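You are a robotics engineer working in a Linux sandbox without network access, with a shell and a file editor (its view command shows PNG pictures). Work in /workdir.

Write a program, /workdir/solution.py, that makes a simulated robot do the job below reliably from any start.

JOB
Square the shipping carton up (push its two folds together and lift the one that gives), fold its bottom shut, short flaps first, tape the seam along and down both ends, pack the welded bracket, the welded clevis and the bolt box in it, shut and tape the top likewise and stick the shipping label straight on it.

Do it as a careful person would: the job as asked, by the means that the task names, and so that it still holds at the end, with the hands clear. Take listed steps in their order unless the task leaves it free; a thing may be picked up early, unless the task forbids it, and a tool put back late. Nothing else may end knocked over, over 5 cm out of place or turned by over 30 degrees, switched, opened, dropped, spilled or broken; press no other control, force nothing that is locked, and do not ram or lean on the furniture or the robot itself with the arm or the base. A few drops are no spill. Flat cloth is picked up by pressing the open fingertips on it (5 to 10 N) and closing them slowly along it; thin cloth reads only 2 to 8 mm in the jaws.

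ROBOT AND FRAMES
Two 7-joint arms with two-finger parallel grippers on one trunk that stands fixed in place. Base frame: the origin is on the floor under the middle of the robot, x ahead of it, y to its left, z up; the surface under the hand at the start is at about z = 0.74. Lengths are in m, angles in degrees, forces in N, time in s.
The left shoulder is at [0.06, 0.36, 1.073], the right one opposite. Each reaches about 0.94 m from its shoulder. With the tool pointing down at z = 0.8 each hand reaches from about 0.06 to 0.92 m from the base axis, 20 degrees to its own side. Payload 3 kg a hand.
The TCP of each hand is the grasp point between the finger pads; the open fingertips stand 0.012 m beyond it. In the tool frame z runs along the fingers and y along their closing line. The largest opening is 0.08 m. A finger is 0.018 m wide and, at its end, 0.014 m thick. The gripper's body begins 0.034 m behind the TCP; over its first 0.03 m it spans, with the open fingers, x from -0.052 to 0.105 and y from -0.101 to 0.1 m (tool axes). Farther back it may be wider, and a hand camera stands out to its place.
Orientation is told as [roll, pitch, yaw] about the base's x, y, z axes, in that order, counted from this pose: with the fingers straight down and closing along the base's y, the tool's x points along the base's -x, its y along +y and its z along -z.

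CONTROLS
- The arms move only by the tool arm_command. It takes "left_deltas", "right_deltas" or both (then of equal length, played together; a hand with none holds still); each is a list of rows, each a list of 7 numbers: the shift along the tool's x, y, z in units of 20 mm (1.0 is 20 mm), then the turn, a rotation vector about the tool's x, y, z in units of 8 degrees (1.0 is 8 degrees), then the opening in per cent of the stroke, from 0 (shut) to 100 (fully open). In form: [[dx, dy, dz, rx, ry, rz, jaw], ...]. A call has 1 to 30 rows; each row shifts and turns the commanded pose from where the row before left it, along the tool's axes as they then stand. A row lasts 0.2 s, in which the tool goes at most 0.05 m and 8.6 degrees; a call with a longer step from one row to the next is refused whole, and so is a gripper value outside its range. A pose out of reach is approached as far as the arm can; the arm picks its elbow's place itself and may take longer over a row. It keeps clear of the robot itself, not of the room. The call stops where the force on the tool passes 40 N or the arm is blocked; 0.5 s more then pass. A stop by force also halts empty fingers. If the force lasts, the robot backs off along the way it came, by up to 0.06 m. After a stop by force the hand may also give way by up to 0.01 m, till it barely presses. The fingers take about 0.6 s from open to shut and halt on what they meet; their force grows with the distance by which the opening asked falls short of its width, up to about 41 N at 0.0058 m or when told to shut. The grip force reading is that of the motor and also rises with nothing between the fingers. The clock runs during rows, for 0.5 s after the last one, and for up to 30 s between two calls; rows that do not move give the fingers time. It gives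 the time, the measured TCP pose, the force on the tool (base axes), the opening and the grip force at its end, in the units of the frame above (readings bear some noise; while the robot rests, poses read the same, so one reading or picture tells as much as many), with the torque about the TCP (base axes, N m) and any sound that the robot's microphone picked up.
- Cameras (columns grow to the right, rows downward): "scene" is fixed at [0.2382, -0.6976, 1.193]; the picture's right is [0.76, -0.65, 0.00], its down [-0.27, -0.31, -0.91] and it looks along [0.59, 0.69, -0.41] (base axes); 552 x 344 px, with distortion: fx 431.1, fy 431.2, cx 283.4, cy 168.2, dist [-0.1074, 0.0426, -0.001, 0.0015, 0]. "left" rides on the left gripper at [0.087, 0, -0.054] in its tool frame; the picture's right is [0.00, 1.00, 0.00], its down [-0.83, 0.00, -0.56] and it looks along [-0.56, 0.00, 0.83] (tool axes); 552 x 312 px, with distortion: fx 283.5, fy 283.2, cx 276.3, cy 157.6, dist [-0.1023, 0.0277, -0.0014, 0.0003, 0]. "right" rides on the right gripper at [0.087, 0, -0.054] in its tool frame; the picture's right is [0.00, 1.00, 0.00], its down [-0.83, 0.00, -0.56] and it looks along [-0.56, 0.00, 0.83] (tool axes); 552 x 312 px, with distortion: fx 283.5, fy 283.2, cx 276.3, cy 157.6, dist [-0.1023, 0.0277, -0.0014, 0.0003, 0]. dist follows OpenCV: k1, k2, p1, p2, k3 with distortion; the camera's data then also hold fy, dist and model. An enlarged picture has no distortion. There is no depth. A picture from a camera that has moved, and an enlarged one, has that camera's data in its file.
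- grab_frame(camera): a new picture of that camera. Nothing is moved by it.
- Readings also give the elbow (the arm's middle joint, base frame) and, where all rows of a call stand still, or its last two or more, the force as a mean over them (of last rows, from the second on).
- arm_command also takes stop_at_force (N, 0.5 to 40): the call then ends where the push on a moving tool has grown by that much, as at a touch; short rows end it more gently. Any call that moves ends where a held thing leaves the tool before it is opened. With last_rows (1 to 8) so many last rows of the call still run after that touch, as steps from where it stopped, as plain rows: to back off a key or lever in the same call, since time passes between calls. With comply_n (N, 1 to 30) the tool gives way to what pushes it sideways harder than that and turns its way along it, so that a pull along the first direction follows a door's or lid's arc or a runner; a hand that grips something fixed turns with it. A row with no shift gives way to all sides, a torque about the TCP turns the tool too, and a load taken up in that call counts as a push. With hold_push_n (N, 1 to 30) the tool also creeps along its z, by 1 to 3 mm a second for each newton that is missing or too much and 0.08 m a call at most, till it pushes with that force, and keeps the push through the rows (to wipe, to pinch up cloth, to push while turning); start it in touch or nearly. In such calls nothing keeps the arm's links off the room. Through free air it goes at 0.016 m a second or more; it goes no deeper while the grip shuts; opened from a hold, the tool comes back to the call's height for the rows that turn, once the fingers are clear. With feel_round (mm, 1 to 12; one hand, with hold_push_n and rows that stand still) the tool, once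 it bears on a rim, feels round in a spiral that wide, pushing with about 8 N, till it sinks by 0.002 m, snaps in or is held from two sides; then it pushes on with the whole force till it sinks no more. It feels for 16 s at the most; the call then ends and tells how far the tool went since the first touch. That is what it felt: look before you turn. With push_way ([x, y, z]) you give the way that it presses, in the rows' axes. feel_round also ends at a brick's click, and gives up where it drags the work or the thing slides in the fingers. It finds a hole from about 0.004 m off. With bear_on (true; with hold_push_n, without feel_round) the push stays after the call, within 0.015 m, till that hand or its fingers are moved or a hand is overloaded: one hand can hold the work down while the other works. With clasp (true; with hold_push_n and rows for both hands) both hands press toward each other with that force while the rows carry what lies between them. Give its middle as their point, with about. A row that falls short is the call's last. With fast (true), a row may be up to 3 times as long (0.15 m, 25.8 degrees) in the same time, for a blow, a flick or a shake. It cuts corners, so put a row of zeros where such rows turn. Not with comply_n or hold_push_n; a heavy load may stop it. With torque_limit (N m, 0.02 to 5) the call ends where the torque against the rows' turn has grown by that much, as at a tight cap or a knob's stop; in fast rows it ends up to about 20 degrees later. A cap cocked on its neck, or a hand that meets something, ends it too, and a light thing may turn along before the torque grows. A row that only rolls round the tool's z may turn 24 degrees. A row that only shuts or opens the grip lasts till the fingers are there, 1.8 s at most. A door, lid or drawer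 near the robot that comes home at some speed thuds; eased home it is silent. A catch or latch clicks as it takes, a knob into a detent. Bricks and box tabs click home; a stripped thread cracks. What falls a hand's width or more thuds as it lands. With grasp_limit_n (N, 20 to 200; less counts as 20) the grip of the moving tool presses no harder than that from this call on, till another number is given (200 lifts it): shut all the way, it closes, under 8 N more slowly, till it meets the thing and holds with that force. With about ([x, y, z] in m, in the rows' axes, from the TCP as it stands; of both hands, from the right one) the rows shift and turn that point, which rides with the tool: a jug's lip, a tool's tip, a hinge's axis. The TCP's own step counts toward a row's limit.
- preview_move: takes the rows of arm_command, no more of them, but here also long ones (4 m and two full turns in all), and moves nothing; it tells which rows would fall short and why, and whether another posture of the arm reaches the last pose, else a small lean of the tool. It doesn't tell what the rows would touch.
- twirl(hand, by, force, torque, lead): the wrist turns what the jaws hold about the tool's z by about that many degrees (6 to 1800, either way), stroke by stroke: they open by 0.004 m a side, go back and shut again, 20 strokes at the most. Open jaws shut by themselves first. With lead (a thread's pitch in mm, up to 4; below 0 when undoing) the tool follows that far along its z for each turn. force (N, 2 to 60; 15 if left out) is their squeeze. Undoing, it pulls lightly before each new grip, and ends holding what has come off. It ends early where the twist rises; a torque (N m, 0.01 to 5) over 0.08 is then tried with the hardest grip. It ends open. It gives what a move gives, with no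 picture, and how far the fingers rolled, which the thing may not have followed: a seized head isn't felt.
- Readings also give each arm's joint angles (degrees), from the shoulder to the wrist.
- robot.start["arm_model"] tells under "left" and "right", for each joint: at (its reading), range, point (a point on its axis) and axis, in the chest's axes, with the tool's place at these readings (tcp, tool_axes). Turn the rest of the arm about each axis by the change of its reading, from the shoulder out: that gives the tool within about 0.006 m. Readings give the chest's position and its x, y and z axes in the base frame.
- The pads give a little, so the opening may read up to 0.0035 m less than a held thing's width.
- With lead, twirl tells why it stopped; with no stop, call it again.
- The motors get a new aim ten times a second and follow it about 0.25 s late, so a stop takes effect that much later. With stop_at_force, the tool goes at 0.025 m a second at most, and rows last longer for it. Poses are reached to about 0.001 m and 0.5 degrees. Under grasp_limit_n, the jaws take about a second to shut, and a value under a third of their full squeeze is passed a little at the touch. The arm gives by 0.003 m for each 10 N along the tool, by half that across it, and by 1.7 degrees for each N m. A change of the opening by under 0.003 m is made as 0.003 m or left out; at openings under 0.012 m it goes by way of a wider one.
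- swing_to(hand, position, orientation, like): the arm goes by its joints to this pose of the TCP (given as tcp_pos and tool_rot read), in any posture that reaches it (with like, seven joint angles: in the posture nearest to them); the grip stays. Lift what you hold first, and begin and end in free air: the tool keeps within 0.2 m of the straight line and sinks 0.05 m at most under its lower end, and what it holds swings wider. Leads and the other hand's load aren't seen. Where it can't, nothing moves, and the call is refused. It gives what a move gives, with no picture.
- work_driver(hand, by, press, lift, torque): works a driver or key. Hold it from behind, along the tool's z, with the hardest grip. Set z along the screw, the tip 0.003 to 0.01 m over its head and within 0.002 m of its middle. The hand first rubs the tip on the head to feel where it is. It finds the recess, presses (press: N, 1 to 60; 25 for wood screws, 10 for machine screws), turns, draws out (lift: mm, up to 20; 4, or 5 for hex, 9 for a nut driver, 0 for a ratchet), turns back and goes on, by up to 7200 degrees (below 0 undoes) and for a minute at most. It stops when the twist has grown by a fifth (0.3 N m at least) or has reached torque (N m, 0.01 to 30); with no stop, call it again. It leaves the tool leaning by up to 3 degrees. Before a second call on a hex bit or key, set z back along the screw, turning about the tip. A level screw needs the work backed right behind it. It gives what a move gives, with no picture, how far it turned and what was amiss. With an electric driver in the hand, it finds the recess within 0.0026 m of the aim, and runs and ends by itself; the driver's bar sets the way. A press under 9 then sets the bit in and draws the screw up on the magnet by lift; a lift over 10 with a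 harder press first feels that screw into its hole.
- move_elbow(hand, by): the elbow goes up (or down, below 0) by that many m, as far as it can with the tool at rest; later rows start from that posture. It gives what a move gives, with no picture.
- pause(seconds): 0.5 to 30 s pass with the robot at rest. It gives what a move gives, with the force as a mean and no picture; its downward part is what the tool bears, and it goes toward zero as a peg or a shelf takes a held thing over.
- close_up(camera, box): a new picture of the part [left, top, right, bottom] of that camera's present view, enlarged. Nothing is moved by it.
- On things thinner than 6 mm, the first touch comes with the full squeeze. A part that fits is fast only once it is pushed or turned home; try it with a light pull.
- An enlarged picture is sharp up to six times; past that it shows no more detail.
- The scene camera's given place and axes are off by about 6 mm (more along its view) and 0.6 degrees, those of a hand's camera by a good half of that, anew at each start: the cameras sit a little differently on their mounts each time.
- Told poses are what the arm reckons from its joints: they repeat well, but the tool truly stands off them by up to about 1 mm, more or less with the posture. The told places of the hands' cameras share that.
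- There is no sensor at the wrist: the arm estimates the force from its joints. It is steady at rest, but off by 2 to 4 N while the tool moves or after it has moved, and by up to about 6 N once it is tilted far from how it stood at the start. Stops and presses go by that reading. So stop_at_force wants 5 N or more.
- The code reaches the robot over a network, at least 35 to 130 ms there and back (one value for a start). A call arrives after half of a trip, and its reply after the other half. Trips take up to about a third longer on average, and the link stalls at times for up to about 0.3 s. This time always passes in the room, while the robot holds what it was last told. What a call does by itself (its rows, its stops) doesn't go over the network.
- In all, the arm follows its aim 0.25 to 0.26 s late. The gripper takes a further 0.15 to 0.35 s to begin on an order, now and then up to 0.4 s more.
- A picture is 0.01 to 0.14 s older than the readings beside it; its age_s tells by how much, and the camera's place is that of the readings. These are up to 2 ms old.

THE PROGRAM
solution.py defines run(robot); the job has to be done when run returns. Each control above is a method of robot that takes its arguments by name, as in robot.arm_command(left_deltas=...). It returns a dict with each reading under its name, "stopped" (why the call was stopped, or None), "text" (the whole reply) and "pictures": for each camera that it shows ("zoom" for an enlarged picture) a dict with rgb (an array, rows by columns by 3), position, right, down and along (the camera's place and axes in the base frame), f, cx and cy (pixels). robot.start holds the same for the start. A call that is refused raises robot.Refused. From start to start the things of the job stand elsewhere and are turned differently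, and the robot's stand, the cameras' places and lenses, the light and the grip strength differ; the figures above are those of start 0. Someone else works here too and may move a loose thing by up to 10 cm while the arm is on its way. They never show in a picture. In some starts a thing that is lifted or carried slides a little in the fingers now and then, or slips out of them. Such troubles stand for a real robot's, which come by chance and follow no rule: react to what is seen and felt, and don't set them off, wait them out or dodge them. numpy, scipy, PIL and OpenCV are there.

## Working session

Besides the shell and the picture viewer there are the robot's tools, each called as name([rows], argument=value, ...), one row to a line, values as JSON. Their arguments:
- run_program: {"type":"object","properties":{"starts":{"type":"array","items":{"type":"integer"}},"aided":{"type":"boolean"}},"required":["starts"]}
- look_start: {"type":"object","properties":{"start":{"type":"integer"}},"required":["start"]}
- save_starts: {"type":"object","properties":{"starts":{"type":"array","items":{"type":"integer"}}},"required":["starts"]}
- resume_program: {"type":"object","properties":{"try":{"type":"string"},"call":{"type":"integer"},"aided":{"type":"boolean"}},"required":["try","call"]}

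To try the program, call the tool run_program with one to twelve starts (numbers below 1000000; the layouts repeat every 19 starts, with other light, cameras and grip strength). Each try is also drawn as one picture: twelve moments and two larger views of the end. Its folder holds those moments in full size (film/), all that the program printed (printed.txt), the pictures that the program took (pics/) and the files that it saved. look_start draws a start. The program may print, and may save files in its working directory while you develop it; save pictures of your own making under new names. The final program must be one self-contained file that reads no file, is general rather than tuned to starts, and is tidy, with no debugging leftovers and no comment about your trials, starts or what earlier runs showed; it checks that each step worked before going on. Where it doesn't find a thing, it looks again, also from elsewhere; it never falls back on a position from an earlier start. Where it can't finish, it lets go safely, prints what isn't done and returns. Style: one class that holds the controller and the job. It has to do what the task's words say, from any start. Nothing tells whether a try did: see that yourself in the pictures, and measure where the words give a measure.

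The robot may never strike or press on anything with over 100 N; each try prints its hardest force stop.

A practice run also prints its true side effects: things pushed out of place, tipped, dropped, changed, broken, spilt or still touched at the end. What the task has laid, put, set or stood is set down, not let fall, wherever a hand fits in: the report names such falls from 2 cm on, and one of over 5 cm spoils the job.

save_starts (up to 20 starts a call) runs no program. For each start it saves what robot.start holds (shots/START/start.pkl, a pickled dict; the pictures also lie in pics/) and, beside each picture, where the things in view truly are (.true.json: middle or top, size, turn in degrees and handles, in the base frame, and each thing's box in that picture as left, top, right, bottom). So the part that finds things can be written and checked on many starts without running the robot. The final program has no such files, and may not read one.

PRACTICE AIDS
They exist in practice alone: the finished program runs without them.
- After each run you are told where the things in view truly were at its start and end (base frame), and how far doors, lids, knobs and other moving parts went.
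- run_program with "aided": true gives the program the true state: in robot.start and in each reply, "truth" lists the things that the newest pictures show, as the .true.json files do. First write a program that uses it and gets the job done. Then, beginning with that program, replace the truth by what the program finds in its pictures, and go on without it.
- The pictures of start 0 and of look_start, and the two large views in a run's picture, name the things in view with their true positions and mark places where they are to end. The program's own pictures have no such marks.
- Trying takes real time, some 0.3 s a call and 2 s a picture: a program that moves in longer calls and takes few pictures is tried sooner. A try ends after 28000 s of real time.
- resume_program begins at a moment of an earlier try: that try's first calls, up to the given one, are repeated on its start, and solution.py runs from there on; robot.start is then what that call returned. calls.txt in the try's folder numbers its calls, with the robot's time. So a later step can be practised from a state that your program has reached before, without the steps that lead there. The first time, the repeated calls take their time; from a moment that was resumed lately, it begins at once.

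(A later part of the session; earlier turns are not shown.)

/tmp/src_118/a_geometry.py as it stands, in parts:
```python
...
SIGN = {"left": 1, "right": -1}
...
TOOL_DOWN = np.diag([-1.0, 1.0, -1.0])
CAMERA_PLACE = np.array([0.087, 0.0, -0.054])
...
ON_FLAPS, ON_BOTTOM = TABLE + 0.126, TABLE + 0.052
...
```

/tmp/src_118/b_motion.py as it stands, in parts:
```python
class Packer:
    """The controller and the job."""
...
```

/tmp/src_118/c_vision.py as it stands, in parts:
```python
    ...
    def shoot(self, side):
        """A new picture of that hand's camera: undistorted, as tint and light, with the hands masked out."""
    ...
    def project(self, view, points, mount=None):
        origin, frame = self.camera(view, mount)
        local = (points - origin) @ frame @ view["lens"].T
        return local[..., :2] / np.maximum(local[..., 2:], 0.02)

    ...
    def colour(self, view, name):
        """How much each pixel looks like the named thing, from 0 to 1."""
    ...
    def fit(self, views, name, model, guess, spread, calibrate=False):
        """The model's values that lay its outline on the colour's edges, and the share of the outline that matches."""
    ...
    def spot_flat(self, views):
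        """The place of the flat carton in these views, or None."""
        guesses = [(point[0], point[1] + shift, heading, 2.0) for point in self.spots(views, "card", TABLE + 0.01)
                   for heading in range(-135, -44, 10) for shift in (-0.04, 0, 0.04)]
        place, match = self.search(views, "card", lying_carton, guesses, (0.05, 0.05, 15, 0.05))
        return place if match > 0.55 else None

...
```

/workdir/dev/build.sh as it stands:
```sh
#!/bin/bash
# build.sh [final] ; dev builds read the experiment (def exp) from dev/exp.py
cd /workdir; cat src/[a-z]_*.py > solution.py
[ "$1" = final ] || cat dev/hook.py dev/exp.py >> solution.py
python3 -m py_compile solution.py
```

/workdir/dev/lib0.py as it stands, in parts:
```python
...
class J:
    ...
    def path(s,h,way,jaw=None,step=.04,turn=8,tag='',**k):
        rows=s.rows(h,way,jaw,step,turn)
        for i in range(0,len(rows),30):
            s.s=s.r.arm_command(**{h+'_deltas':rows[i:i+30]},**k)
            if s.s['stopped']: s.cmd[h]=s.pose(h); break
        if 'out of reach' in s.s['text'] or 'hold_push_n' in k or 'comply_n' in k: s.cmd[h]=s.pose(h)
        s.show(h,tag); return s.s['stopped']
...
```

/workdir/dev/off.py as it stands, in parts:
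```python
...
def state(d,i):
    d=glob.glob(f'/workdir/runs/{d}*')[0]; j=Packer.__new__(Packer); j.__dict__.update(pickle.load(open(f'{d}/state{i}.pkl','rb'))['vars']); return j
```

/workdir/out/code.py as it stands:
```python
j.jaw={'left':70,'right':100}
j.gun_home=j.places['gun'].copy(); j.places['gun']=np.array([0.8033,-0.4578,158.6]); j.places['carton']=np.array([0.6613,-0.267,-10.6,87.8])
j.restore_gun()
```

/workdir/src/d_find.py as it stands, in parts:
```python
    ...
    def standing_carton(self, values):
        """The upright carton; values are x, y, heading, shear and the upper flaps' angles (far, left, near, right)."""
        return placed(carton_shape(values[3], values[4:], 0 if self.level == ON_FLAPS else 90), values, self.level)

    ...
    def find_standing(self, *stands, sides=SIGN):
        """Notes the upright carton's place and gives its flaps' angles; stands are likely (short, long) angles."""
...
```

View /workdir/runs/119_start417/film.png

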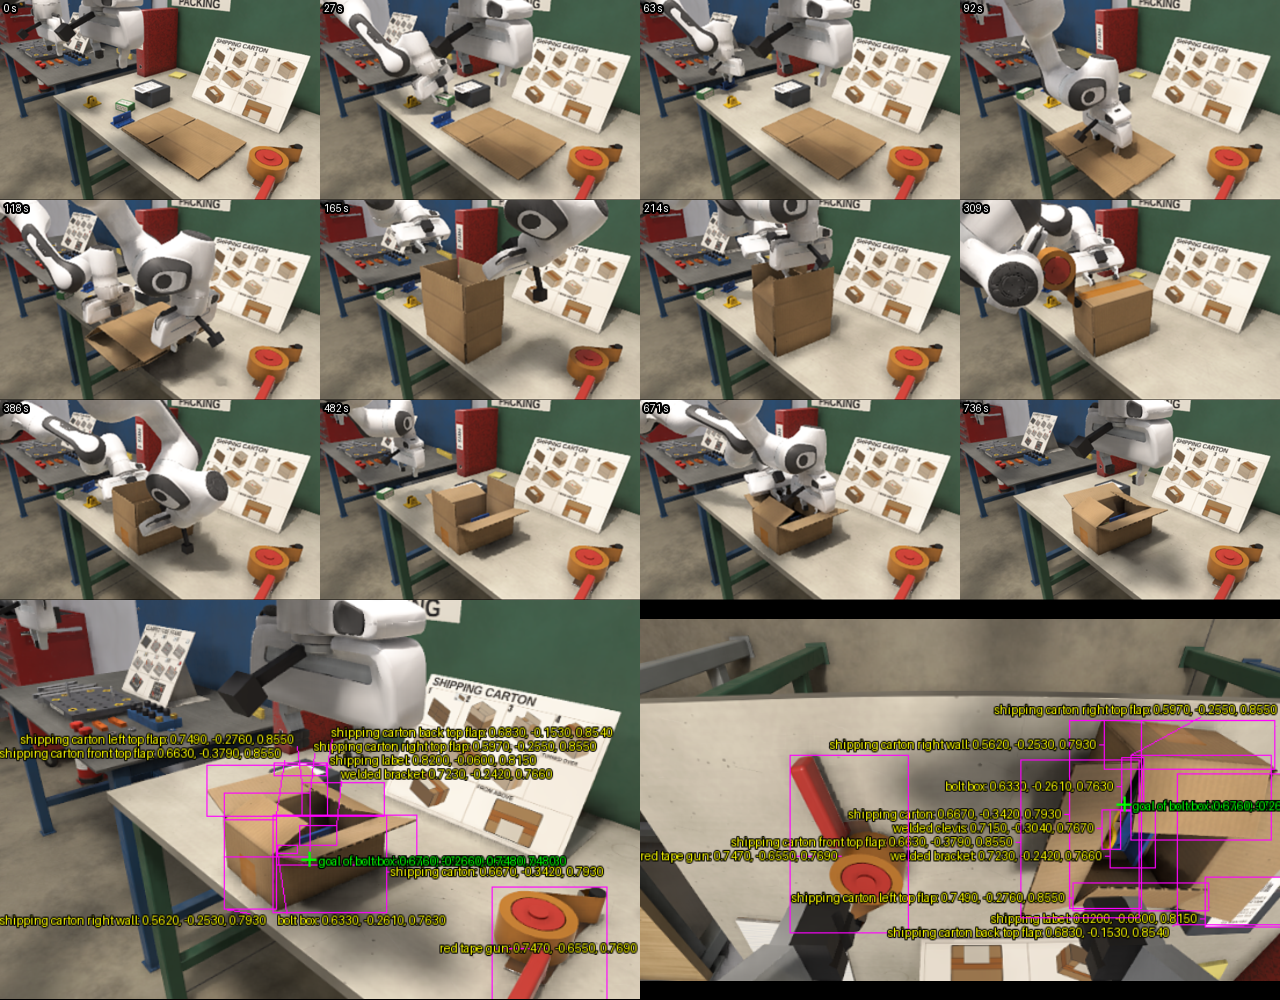

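```bash
cd /workdir; for s in 412 413 417 435 437; do echo "$s pauses: $(grep pause runs/119_start$s/calls.txt | tr '\n' ';')"; done; ls runs/119_start417/pics | grep png | sort -n | tail -42 | tr '\n' ' '; cat dev/sheet.py; cat dev/hook.py; cat dev/code.sh
```

```text
412 pauses: 216 453.9 s pause;233 490.6 s pause;251 528.9 s pause;269 566.7 s pause;287 604.7 s pause;305 642.3 s pause;323 681.3 s pause;339 709.2 s pause;
413 pauses: 264 527.8 s pause;282 566.5 s pause;300 599.6 s pause;318 632.3 s pause;336 665.5 s pause;354 698.2 s pause;372 731.2 s pause;388 758.0 s pause;
417 pauses: 323 717.8 s pause;
435 pauses: 223 436.8 s pause;266 513.1 s pause;
437 pauses: 276 559.5 s pause;
121_left.png 122_right.png 134_left.png 135_right.png 156_right.png 158_right.png 160_right.png 200_left.png 201_right.png 204_left.png 205_right.png 208_right.png 210_right.png 226_left.png 227_right.png 234_left.png 235_right.png 238_left.png 240_left.png 252_left.png 255_right.png 266_left.png 267_right.png 270_right.png 272_right.png 275_right.png 285_left.png 286_right.png 290_right.png 293_left.png 296_right.png 307_left.png 308_right.png 311_right.png 325_left.png 326_right.png 340_left.png 341_right.png 356_left.png 357_right.png 370_left.png 371_right.png import sys
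from PIL import Image, ImageDraw
def sheet(files,out,cols=3,scale=1.0,labels=None):
    ims=[Image.open(f).convert('RGB') for f in files]
    w=max(i.width for i in ims); h=max(i.height for i in ims)
    w2,h2=int(w*scale),int(h*scale)
    rows=(len(ims)+cols-1)//cols
    S=Image.new('RGB',(w2*cols,h2*rows))
    for k,i in enumerate(ims):
        s=min(w2/i.width,h2/i.height)
        i=i.resize((int(i.width*s),int(i.height*s)),Image.LANCZOS)
        d=ImageDraw.Draw(i); t=labels[k] if labels else '/'.join(files[k].split('/')[-3:])
        d.rectangle([0,0,6*len(t)+4,12],fill=(0,0,0)); d.text((2,0),t,fill=(255,255,0))
        S.paste(i,((k%cols)*w2,(k//cols)*h2))
    S.save(out)
if __name__=='__main__':
    sheet(sys.argv[4:],sys.argv[1],int(sys.argv[2]),float(sys.argv[3]))


# ======== development hook (not part of the final program)
import pickle, sys, json, os, traceback, time
np.set_printoptions(precision=4, suppress=True, linewidth=200)
LOG = open('log.txt', 'w')
def log(*a): print(*a, file=LOG, flush=True)
def f1(v, n=1, k=1): return ','.join(f'{x*k:.{n}f}' for x in v)
class Proxy:
    def __init__(s, robot, n=0):
        s.r = robot; s.start = robot.start; s.Refused = robot.Refused; s.n = n; s.truth = {}; s.shots = []; s.job = None
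    def __getattr__(s, name):
        def call(**k):
            st = [f.name for f in traceback.extract_stack()[:-1] if f.name not in ('_run_module_as_main', '_run_code', 'run', 'move', 'go', 'go_both', 'shift', '<module>', '<listcomp>', '<dictcomp>', '<lambda>', 'wrapped', 'attempt', 'exp')]
            try: r = getattr(s.r, name)(**k)
            except s.Refused as e: log('REFUSED', name, e); raise
            s.n += 1
            if name == 'grab_frame':
                s.truth = {t['name']: t for t in r.get('truth', [])}
                s.shots.append((s.n, k['camera'], {a: b for a, b in s.job.state.items() if a not in ('pictures', 'text', 'arm_model', 'truth')}, r['pictures'][k['camera']], s.truth, st[-3:]))
                log(f"#{s.n} pic{len(s.shots)-1} {k['camera']}")
            else:
                notes = [l[:170] for l in r['text'].split('\n') if not l.startswith(('left_', 'right_', 'time_s', 'chest', 'left joints', 'right joints', 'stops so far')) and l.strip()]
                out = f"#{s.n} {r['time_s']:.0f} {'/'.join(st[-2:])}"
                for h in SIGN:
                    if h + '_deltas' in k or k.get('hand') == h:
                        out += f" {h[0].upper()} {f1(r[h+'_tcp_pos'],0,1e3)} F{f1(r[h+'_force'],0)} w{r[h+'_width']*1e3:.1f}{'g%.0f' % r[h+'_gripper_force'] if r[h+'_gripper_force'] > 5 else ''} q{f1(r[h+'_joint angles'],0)}"
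                log(out, *(['!!', *notes] if notes else []))
            return r
        return call
    def save(s):
        sh = [(n, c, st, {**p, 'rgb': cv2.imencode('.png', p['rgb'])[1]}, t, w) for n, c, st, p, t, w in s.shots]
        pickle.dump({'shots': sh, 'grey': s.job.grey, 'mount': s.job.mount}, open('shots.pkl', 'wb'))
NAMES = {'bracket': 'welded bracket', 'clevis': 'welded clevis', 'bolt box': 'bolt box', 'feeder': 'label feeder', 'gun': 'red tape gun', 'label': 'shipping label'}
def run(robot):
    cfg = json.load(open('/workdir/out/cfg.json'))
    saved = pickle.load(open(cfg['state'], 'rb')) if cfg.get('state') else None
    px = Proxy(robot, saved['n'] if saved else 0); job = Packer(px); px.job = job
    if saved: job.__dict__.update(saved["vars"]); job.tipped = job.tipped or {}
    try: exp(job, px, cfg)
    except Exception: log(traceback.format_exc()); print(traceback.format_exc().strip().split("\n")[-1][:100])
    finally: px.save()
#!/bin/bash
# code.sh stateN rundir <<code
cd /workdir; cat > out/code.py; d=$(ls -d runs/$2* | head -1); echo "{\"code\":\"/workdir/out/code.py\",\"state\":\"/workdir/$d/state$1.pkl\"}" > out/cfg.json; python3 -c "import pickle;print('$d call',pickle.load(open('$d/state$1.pkl','rb'))['n'])"; dev/build.sh
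```

```bash
cd /workdir; cat > dev/pics.py <<'EOF'
# offline views from an unaided run's pics/
import sys,glob,json,cv2,numpy as np
src=''.join(open(p).read() for p in sorted(glob.glob('/workdir/src/[a-z]_*.py'))); exec(src)
np.set_printoptions(precision=3,suppress=True,linewidth=200)
class Fake:
    def grab_frame(s,camera): return {'pictures':{camera:s.p[camera]}}
def load(d,name):
    p=json.load(open(f'{d}/pics/{name}.json')); p['rgb']=cv2.imread(f'{d}/pics/{name}.png')[...,::-1]; return p
def tool(p):
    C=np.column_stack([p['right'],p['down'],p['along']]); L=np.array([[0,1,0],[-.829,0,-.559],[-.559,0,.829]]).T
    R=C@L.T; return np.array(p['position'])-R@CAMERA_PLACE,R
def packer(d):
    r=Fake(); r.p={}; r.start={f'{s}_{k}':v for s in SIGN for k,v in (('tcp_pos',[.5,.5*SIGN[s],1.07]),('tool_rot',[0,0,0]),('width',.08))}
    j=Packer(r); names=sorted((f.split('/')[-1][:-4] for f in glob.glob(d+'/pics/*.png') if 'scene' not in f),key=lambda n:int(n.split('_')[0]))
    j.names=[n for n in names if int(n.split('_')[0])>0]; j.d=d; return j
def views(j,*names,width=None):
    for n in names:
        s=n.split('_')[1]; p=j.robot.p[s]=load(j.d,n); t,R=tool(p)
        j.state[s+'_tcp_pos']=t; j.state[s+'_tool_rot']=Rotation.from_matrix(R@TOOL_DOWN).as_euler('xyz',degrees=True)
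        if width: j.state[s+'_width']=width[s]
    return [j.shoot(n.split('_')[1]) for n in names]
def calibrate(j):
    V=views(j,*j.names[:2]); pl=j.spot_flat(V); V+=views(j,*j.names[2:4])
    v,m=j.fit(V,'card',lying_carton,pl,(.03,.03,5,.05),calibrate=True); j.mount={'left':v[4:10],'right':v[10:]}; return v,m
def overlay(j,view,name,solids):
    im=load(j.d,name); lens=view['lens']; u=cv2.undistort(np.ascontiguousarray(im['rgb'][...,::-1]),lens,np.array(im['dist'],float))
    c=cv2.cvtColor((j.colour(view,'card')*255*np.where(view['open'],1,.4)).astype(np.uint8),cv2.COLOR_GRAY2BGR)
    for s in solids:
        h=cv2.convexHull(j.project(view,s).astype(np.int32)); cv2.polylines(u,[h],True,(0,255,0),1); cv2.polylines(c,[h],True,(0,0,255),1)
    return np.hstack([u,c])
EOF
cat > /tmp/t.py <<'EOF'
import sys; sys.path.insert(0,'/workdir/dev')
from pics import *
j=packer('/workdir/runs/119_start417'); print(j.names[:6], calibrate(j))
j.level=ON_BOTTOM; j.places['carton']=np.array([.676,-.266,-7,90.])
ims=[]
for pair in (('307_left','308_right'),('325_left','326_right'),('340_left','341_right'),('356_left','357_right'),('370_left','371_right')):
    V=views(j,*pair,width={'left':.004,'right':.048}); j.view_standing=lambda *a: V
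    s=j.search; 
    def search(*a,**k): r=s(*a,**k); print('   ',r); return r
    j.search=search
    try: print(pair,j.find_standing((60,-75),(0,-75)))
    except Exception as e: print(e)
    j.search=s
    if pair[0][:3]=='370': ims+=[overlay(j,v,n,j.standing_carton([*j.places['carton'],*j.flaps])) for v,n in zip(V,pair)]
cv2.imwrite('/workdir/out/s.png',np.vstack(ims))
EOF
python3 /tmp/t.py
```

```text
['002_left', '003_right', '006_left', '007_right', '011_left', '029_left'] (array([  0.73 ,  -0.351, -90.15 ,   2.007,   0.001,  -0.002,  -0.001,  -0.005,  -0.   ,   0.005,  -0.001,   0.002,   0.006,  -0.   ,  -0.001,   0.   ]), np.float64(1.0))
    (array([  0.675,  -0.272,  -7.693,  92.09 ,  -0.115, -75.655,   0.618, -75.437]), np.float64(0.8968058968058968))
('307_left', '308_right') [ -0.115 -75.655   0.618 -75.437]
    (array([  0.675,  -0.27 ,  -7.539,  92.114,  60.371, -75.156,  36.493, -76.175]), np.float64(0.9502617801047121))
('325_left', '326_right') [ 60.371 -75.156  36.493 -76.175]
    (array([  0.674,  -0.268,  -7.17 ,  92.077,  60.433, -75.013,  36.321, -76.155]), np.float64(0.9518716577540107))
('340_left', '341_right') [ 60.433 -75.013  36.321 -76.155]
    (array([  0.674,  -0.267,  -6.896,  92.123,  58.842, -74.692,  57.123, -75.685]), np.float64(0.946524064171123))
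('356_left', '357_right') [ 58.842 -74.692  57.123 -75.685]
    (array([  0.674,  -0.265,  -6.704,  91.953,  59.337, -74.798,  35.756, -76.018]), np.float64(0.9543010752688172))
('370_left', '371_right') [ 59.337 -74.798  35.756 -76.018]
```

View /workdir/out/s.png

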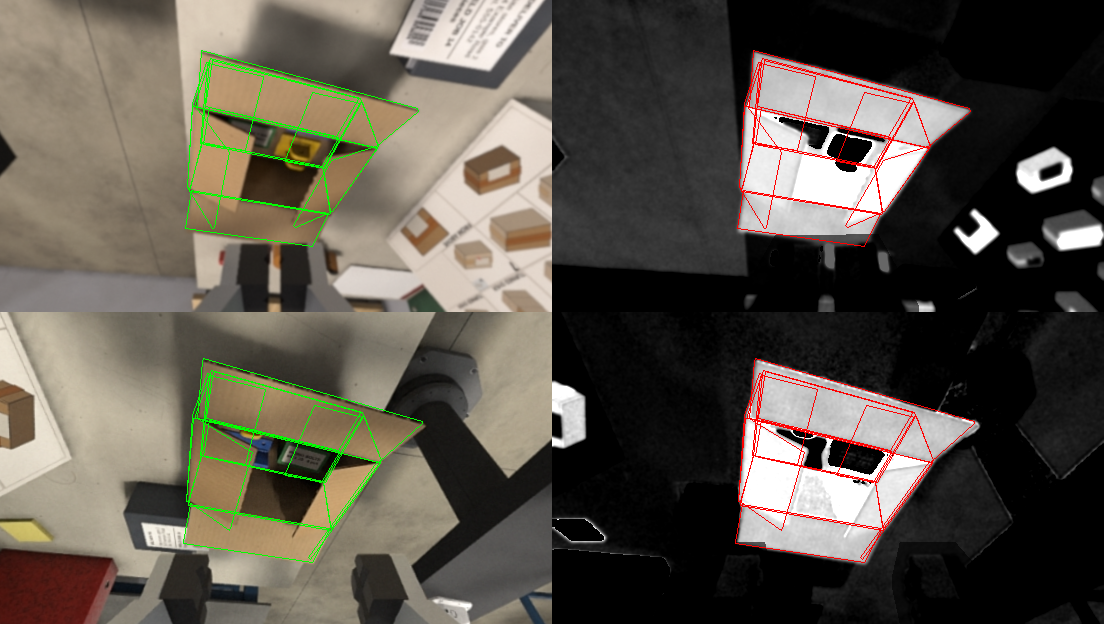

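```bash
cd /workdir; python3 - <<'EOF'
import glob,re,numpy as np,collections
S=collections.defaultdict(list)
for f in sorted(glob.glob('runs/1[01]*/log.txt'))+sorted(glob.glob('runs/09*/log.txt')):
    for l in open(f):
        m=re.match(r'\s*>> find_standing (\(.*\)) \[(.*?)\] \[(.*?)\] match ([\d.]+)',l)
        if m: S[m[1]].append([*map(float,m[3].split()),float(m[4])])
for k,v in S.items():
    v=np.array(v); print(k,len(v)); 
    print('   short min sorted',np.sort(v[:,[0,2]].min(1))[:8].round(), 'max',v[:,[0,2]].max().round(),' long min',np.sort(v[:,[1,3]].min(1))[:6].round(),'long max',np.sort(v[:,[1,3]].max(1))[-6:].round(),'match',np.sort(v[:,4])[:5])
EOF
python3 dev/sheet.py out/s.png 2 1 $(ls runs/119_start412/pics/*png | sort -t/ -k4 -n | tail -2)  $(ls runs/119_start413/pics/*png | sort -t/ -k4 -n | tail -2) runs/119_start412/film/11* runs/119_start413/film/11*
```

```text
((90, 90),) 166
   short min sorted [90. 90. 90. 90. 90. 90. 90. 90.] max 95.0  long min [89. 89. 89. 90. 90. 90.] long max [104. 106. 106. 106. 106. 106.] match [0.74 0.74 0.75 0.75 0.75]
((90, 90), (90, 35)) 191
   short min sorted [65. 74. 78. 79. 79. 80. 81. 82.] max 91.0  long min [34. 42. 49. 51. 51. 52.] long max [98. 98. 98. 98. 98. 98.] match [0.72 0.73 0.74 0.75 0.75]
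((0, 0),) 135
   short min sorted [-4. -3. -3. -3. -3. -3. -2. -2.] max 5.0  long min [-1. -1. -0. -0. -0. -0.] long max [ 3.  3.  3.  3.  3. 19.] match [0.74 0.8  0.81 0.82 0.82]
((58, 0), (0, 0)) 77
   short min sorted [55. 56. 56. 56. 56. 56. 56. 57.] max 62.0  long min [-3. -2. -2. -2. -2. -2.] long max [0. 0. 0. 1. 1. 1.] match [0.83 0.84 0.88 0.88 0.88]
((58, 0),) 77
   short min sorted [56. 56. 56. 56. 56. 56. 56. 56.] max 60.0  long min [-2. -2. -2. -2. -2. -2.] long max [1. 1. 1. 1. 1. 1.] match [0.87 0.9  0.91 0.92 0.92]
((0, -75), (0, 0)) 58
   short min sorted [-1. -0. -0. -0. -0. -0. -0. -0.] max 5.0  long min [-76. -76. -76. -76. -76. -76.] long max [-74. -74. -74. -74. -73. -73.] match [0.83 0.85 0.86 0.86 0.86]
((0, -75),) 194
   short min sorted [-1. -1. -1. -0. -0. -0. -0. -0.] max 5.0  long min [-76. -76. -76. -76. -76. -76.] long max [-73. -73. -73. -73. -73. -73.] match [0.83 0.83 0.84 0.84 0.84]
((60, -75), (0, -75)) 51
   short min sorted [37. 37. 37. 38. 56. 57. 57. 57.] max 63.0  long min [-77. -77. -76. -76. -76. -76.] long max [-74. -74. -73. -73. -73. -73.] match [0.89 0.9  0.9  0.91 0.91]
((60, -27), (60, -75)) 47
   short min sorted [57. 57. 57. 57. 57. 57. 58. 58.] max 62.0  long min [-32. -31. -31. -31. -30. -30.] long max [-27. -27. -27. -27. -27. -26.] match [0.95 0.95 0.96 0.96 0.96]
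((87, 35), (90, 90)) 39
   short min sorted [78. 80. 82. 82. 83. 84. 84. 84.] max 91.0  long min [34. 38. 52. 52. 53. 53.] long max [95. 96. 96. 96. 96. 96.] match [0.72 0.73 0.76 0.78 0.78]
```

View /workdir/out/s.png

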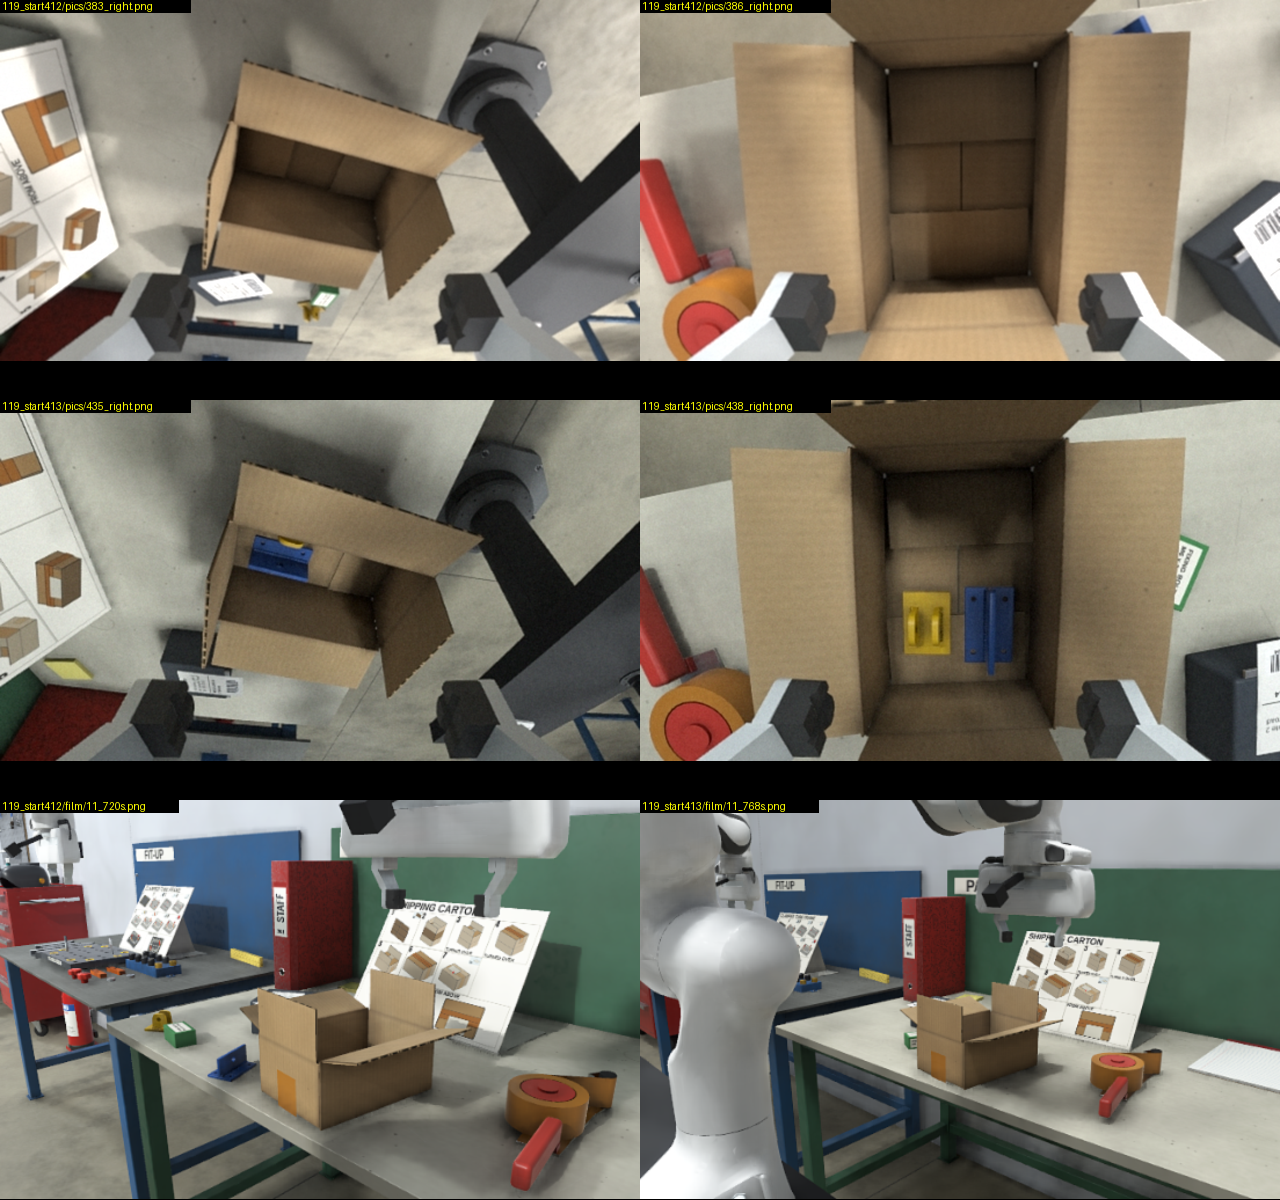

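```bash
cd /workdir; cat dev/dry.py | head -70; cat dev/layouts.py | head -30; cat dev/ed.py; nproc
```

```text
"""dry run of all commanded poses with true places: least clearance of the hands to feeder, gun and parts per routine"""
import sys,glob,traceback,pickle; sys.path.insert(0,'/workdir/dev')
exec(''.join(open(f).read() for f in sorted(glob.glob('/workdir/src/[a-z]_*.py'))))
from layouts import things
NAMES = {'bracket': 'welded bracket', 'clevis': 'welded clevis', 'bolt box': 'bolt box'}
class Rob:
    class Refused(Exception): pass
class Dry(Packer):
    def __init__(s,n):
        r=Rob(); r.start=pickle.load(open(f'/workdir/shots/{n}/start.pkl','rb')); super().__init__(r); s.state=dict(s.state,text='snap'); s.low={}
        t={**things(n+19),**things(n)}; c=t['shipping carton']; cc=np.array(c['centre'])+way(c['yaw'])*.075
        s.places={'carton':np.array([cc[0],cc[1],c['yaw'],2.]),'feeder':np.array([*t['shipping label']['centre'][:2],t['shipping label']['yaw']+90])}
        g=t.get('red tape gun'); s.places['gun']=np.array([*g['centre'][:2],g['yaw']]) if g else np.array([cc[0]+.014,cc[1]-.306,10])
        K={0:[0.744,-0.456,10.7],5:[0.749,-0.703,32.9],6:[0.742,-0.568,30.3],7:[0.756,-0.524,14.7],9:[.743,-.604,10],10:[.744,-.554,10],14:[.744,-.555,10]}
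        if n in K: s.places['gun']=np.array(K[n])
        g,f=(np.vstack(placed(BOUNDS[k],s.places[k]))[:,1] for k in('gun','feeder')); s.midway=(g.max()+f.min())/2; s.n=n
        for k,v in NAMES.items(): s.places[k]=np.array([*t[v]['centre'][:2],t[v]['yaw']%180])
        s.front_edge=.578 if n==12 else .528; s.left_edge=s.places['feeder'][1]+.356; s.inside=set(); s.relays=[]
        s.state['right_width']=.02
        for k in SIGN: s.state[k+'_joint angles']=[0]*7
    def pose(s,side): return s.aim[side] if hasattr(s,'aim') else Packer.pose(s,side)
    def move(s,routes,step=0,**o):
        st=[f.name for f in traceback.extract_stack()[:-1] if f.name not in('move','go','go_both','shift','<lambda>','<module>','grip','repeat','press','travel')][-1]
        for side,poses in routes.items():
            for p in poses:
                a=s.aim[side]; rv=Rotation.from_matrix(a[1].T@p[1]).as_rotvec(); m=int(max(np.linalg.norm(p[0]-a[0])/.02,np.linalg.norm(rv)/.15))+1
                for t in np.linspace(0,1,m+1)[1:]:
                    q=(a[0]+(p[0]-a[0])*t,a[1]@Rotation.from_rotvec(rv*t).as_matrix())
                    if q[0][2]>.97: continue
                    P=hand_points(q,s.jaw[side]*.0008)[::2]; P=np.vstack([P,hand_shape(0)[5]@q[1].T+q[0]]); P=P[P[:,2]<.85]
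                    if not len(P): continue
                    allp=s.places
                    for name in allp:
                        if name in('carton','label') or (s.carried and s.carried[1]==name) or (name==getattr(s,'aimed',None) and st in('pick','set_down','take_gun','take_label','put_in')): continue
                        s.places={name:allp[name]}; d=s.clearance(P,None); s.places=allp
                        k=(st,side[0],name); s.low[k]=min(s.low.get(k,1),d)
                s.aim[side]=p
        return False
    def press(s,*a): return 0
    def force(s,side): return np.array([0,-12.,12])
    def grip(s,side,jaw):
        s.jaw[side]=jaw; w=PARTS[s.aimed][0]-.001 if getattr(s,'aimed','') in PARTS else .022; s.state[side+'_width']=w if jaw==0 else jaw*.0008
        if jaw==0: s.jaw[side]=w/.0008
        return w
    def shoot(s,side): return None
    def spot(s,v,name): s.aimed=name; return s.places[name]
    def pick(s,side,name,p): s.aimed=name; s.relays+=[f'{side[0]}:{name}']*(not p); return super().pick(side,name,p)
    def find_standing(s,*a,**k): return np.zeros(4)
    def find_lying(s): return s.places['carton']
    def lay_out(s):
        goal=np.array([*s.flat_spot(),2.]); s.clear_parts(goal[1]+.41); s.places['carton']=goal
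    def open_tube(s):
        try: super().open_tube()
        except RuntimeError: pass
        s.aim={k:raised(v,.2) for k,v in s.aim.items()}
        s.places['carton']=s.places['carton']+[0,.062,0,80]
    def taped(s): return True
    def packed(s,n): return True
    def labelled(s): s.places['label']=s.places['carton'][:3]; return True
    def take_label(s): super().take_label(); s.state['left_width']=.0003
    def let_go(s): s.relays.append(str(sys.exc_info()[1])); s.carried=None
def one(n):
    j=Dry(n); out=''
    try:
        for _,st in j.steps()[1:]: st()
    except Exception: out+=traceback.format_exc()[-500:]
    return f"{n} ws {j.work_spot()[:2].round(3)} {j.relays} "+' '.join(f'{k[0]}/{k[1]}/{k[2]}:{v*1e3:.0f}' for k,v in j.low.items() if v<.008)+out
if __name__=='__main__':
    from multiprocessing import Pool
    with Pool(2) as p:
import json,glob,numpy as np,cv2
from PIL import Image
def things(n):
    T={}
    for f in sorted(glob.glob(f'/workdir/shots/{n}/pics/*.true.json')):
        d=json.load(open(f))
        for t in (d if isinstance(d,list) else d.get('things',d)): T[t['name']]=t
    return T
if __name__=='__main__':
    ims=[]
    for n in range(19):
        T=things(n); S=330; im=np.full((int(.55*S),int(1.35*S),3),255,np.uint8)
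        P=lambda x,y:(int((.5-y)*S),int((1.0-x)*S))
        for x in(.52,.6,.7,.8,.9): cv2.line(im,P(x,.5),P(x,-.85),(225,225,225))
        for y in np.arange(-.8,.5,.1): cv2.line(im,P(.45,y),P(1,y),(150,150,150) if abs(y)<.01 else (225,225,225))
        row=f'{n:2d} '
        for k,col in(('shipping carton',(170,120,50)),('welded bracket',(0,0,255)),('welded clevis',(200,180,0)),('bolt box',(0,160,0)),('label feeder',(0,0,0)),('shipping label',(255,0,255)),('tape gun',(255,0,0))):
            t=next((v for m,v in T.items() if m==k or (k=='tape gun' and 'gun' in m and 'size' in v)),None)
            if t is None: row+='   ?  |'; continue
            c=np.array(t['centre'][:2]); a=np.radians(t['yaw']); u=np.array([np.cos(a),np.sin(a)]); v=np.array([-u[1],u[0]]); L,W=t['size'][:2]
            if k=='shipping carton': c=c+u*.075; L,W=.37,.251
            cv2.polylines(im,[np.array([P(*(c+i*u*L/2+j*v*W/2)) for i,j in((1,1),(1,-1),(-1,-1),(-1,1))])],True,col)
            if k!='shipping label': row+='%.2f %5.2f %4.0f |'%(*t['centre'][:2],t['yaw'])
        print(row); cv2.putText(im,str(n),(3,15),0,.5,(0,0,0)); cv2.rectangle(im,(0,0),(im.shape[1]-1,im.shape[0]-1),(0,0,0)); ims.append(im)
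    ims+= [ims[0]*0]*2
    Image.fromarray(np.vstack([np.hstack(ims[i:i+3]) for i in range(0,21,3)])).save('/workdir/out/a.png')
"""from ed import R ; R(file_letter, old, new)"""
import glob
def R(letter,old,new,count=1):
    p=glob.glob(f'/workdir/src/{letter}_*.py')[0]; s=open(p).read()
    assert s.count(old)>=1,('missing',old[:60]); assert count!=1 or s.count(old)==1,('many',old[:60])
    open(p,'w').write(s.replace(old,new))
def F(letter,name,new):
    """replaces the whole method/function"""
    import re
    p=glob.glob(f'/workdir/src/{letter}_*.py')[0]; s=open(p).read()
    m=re.search(r'^( *)def '+name+r'\(',s,re.M); ind=m.group(1)
    e=re.search(r'\n\n+(?='+ind+r'\S|\S|\Z)',s[m.start():]); end=m.start()+e.start() if e else len(s)
    open(p,'w').write(s[:m.start()]+new.strip('\n')+s[end:])
2
```

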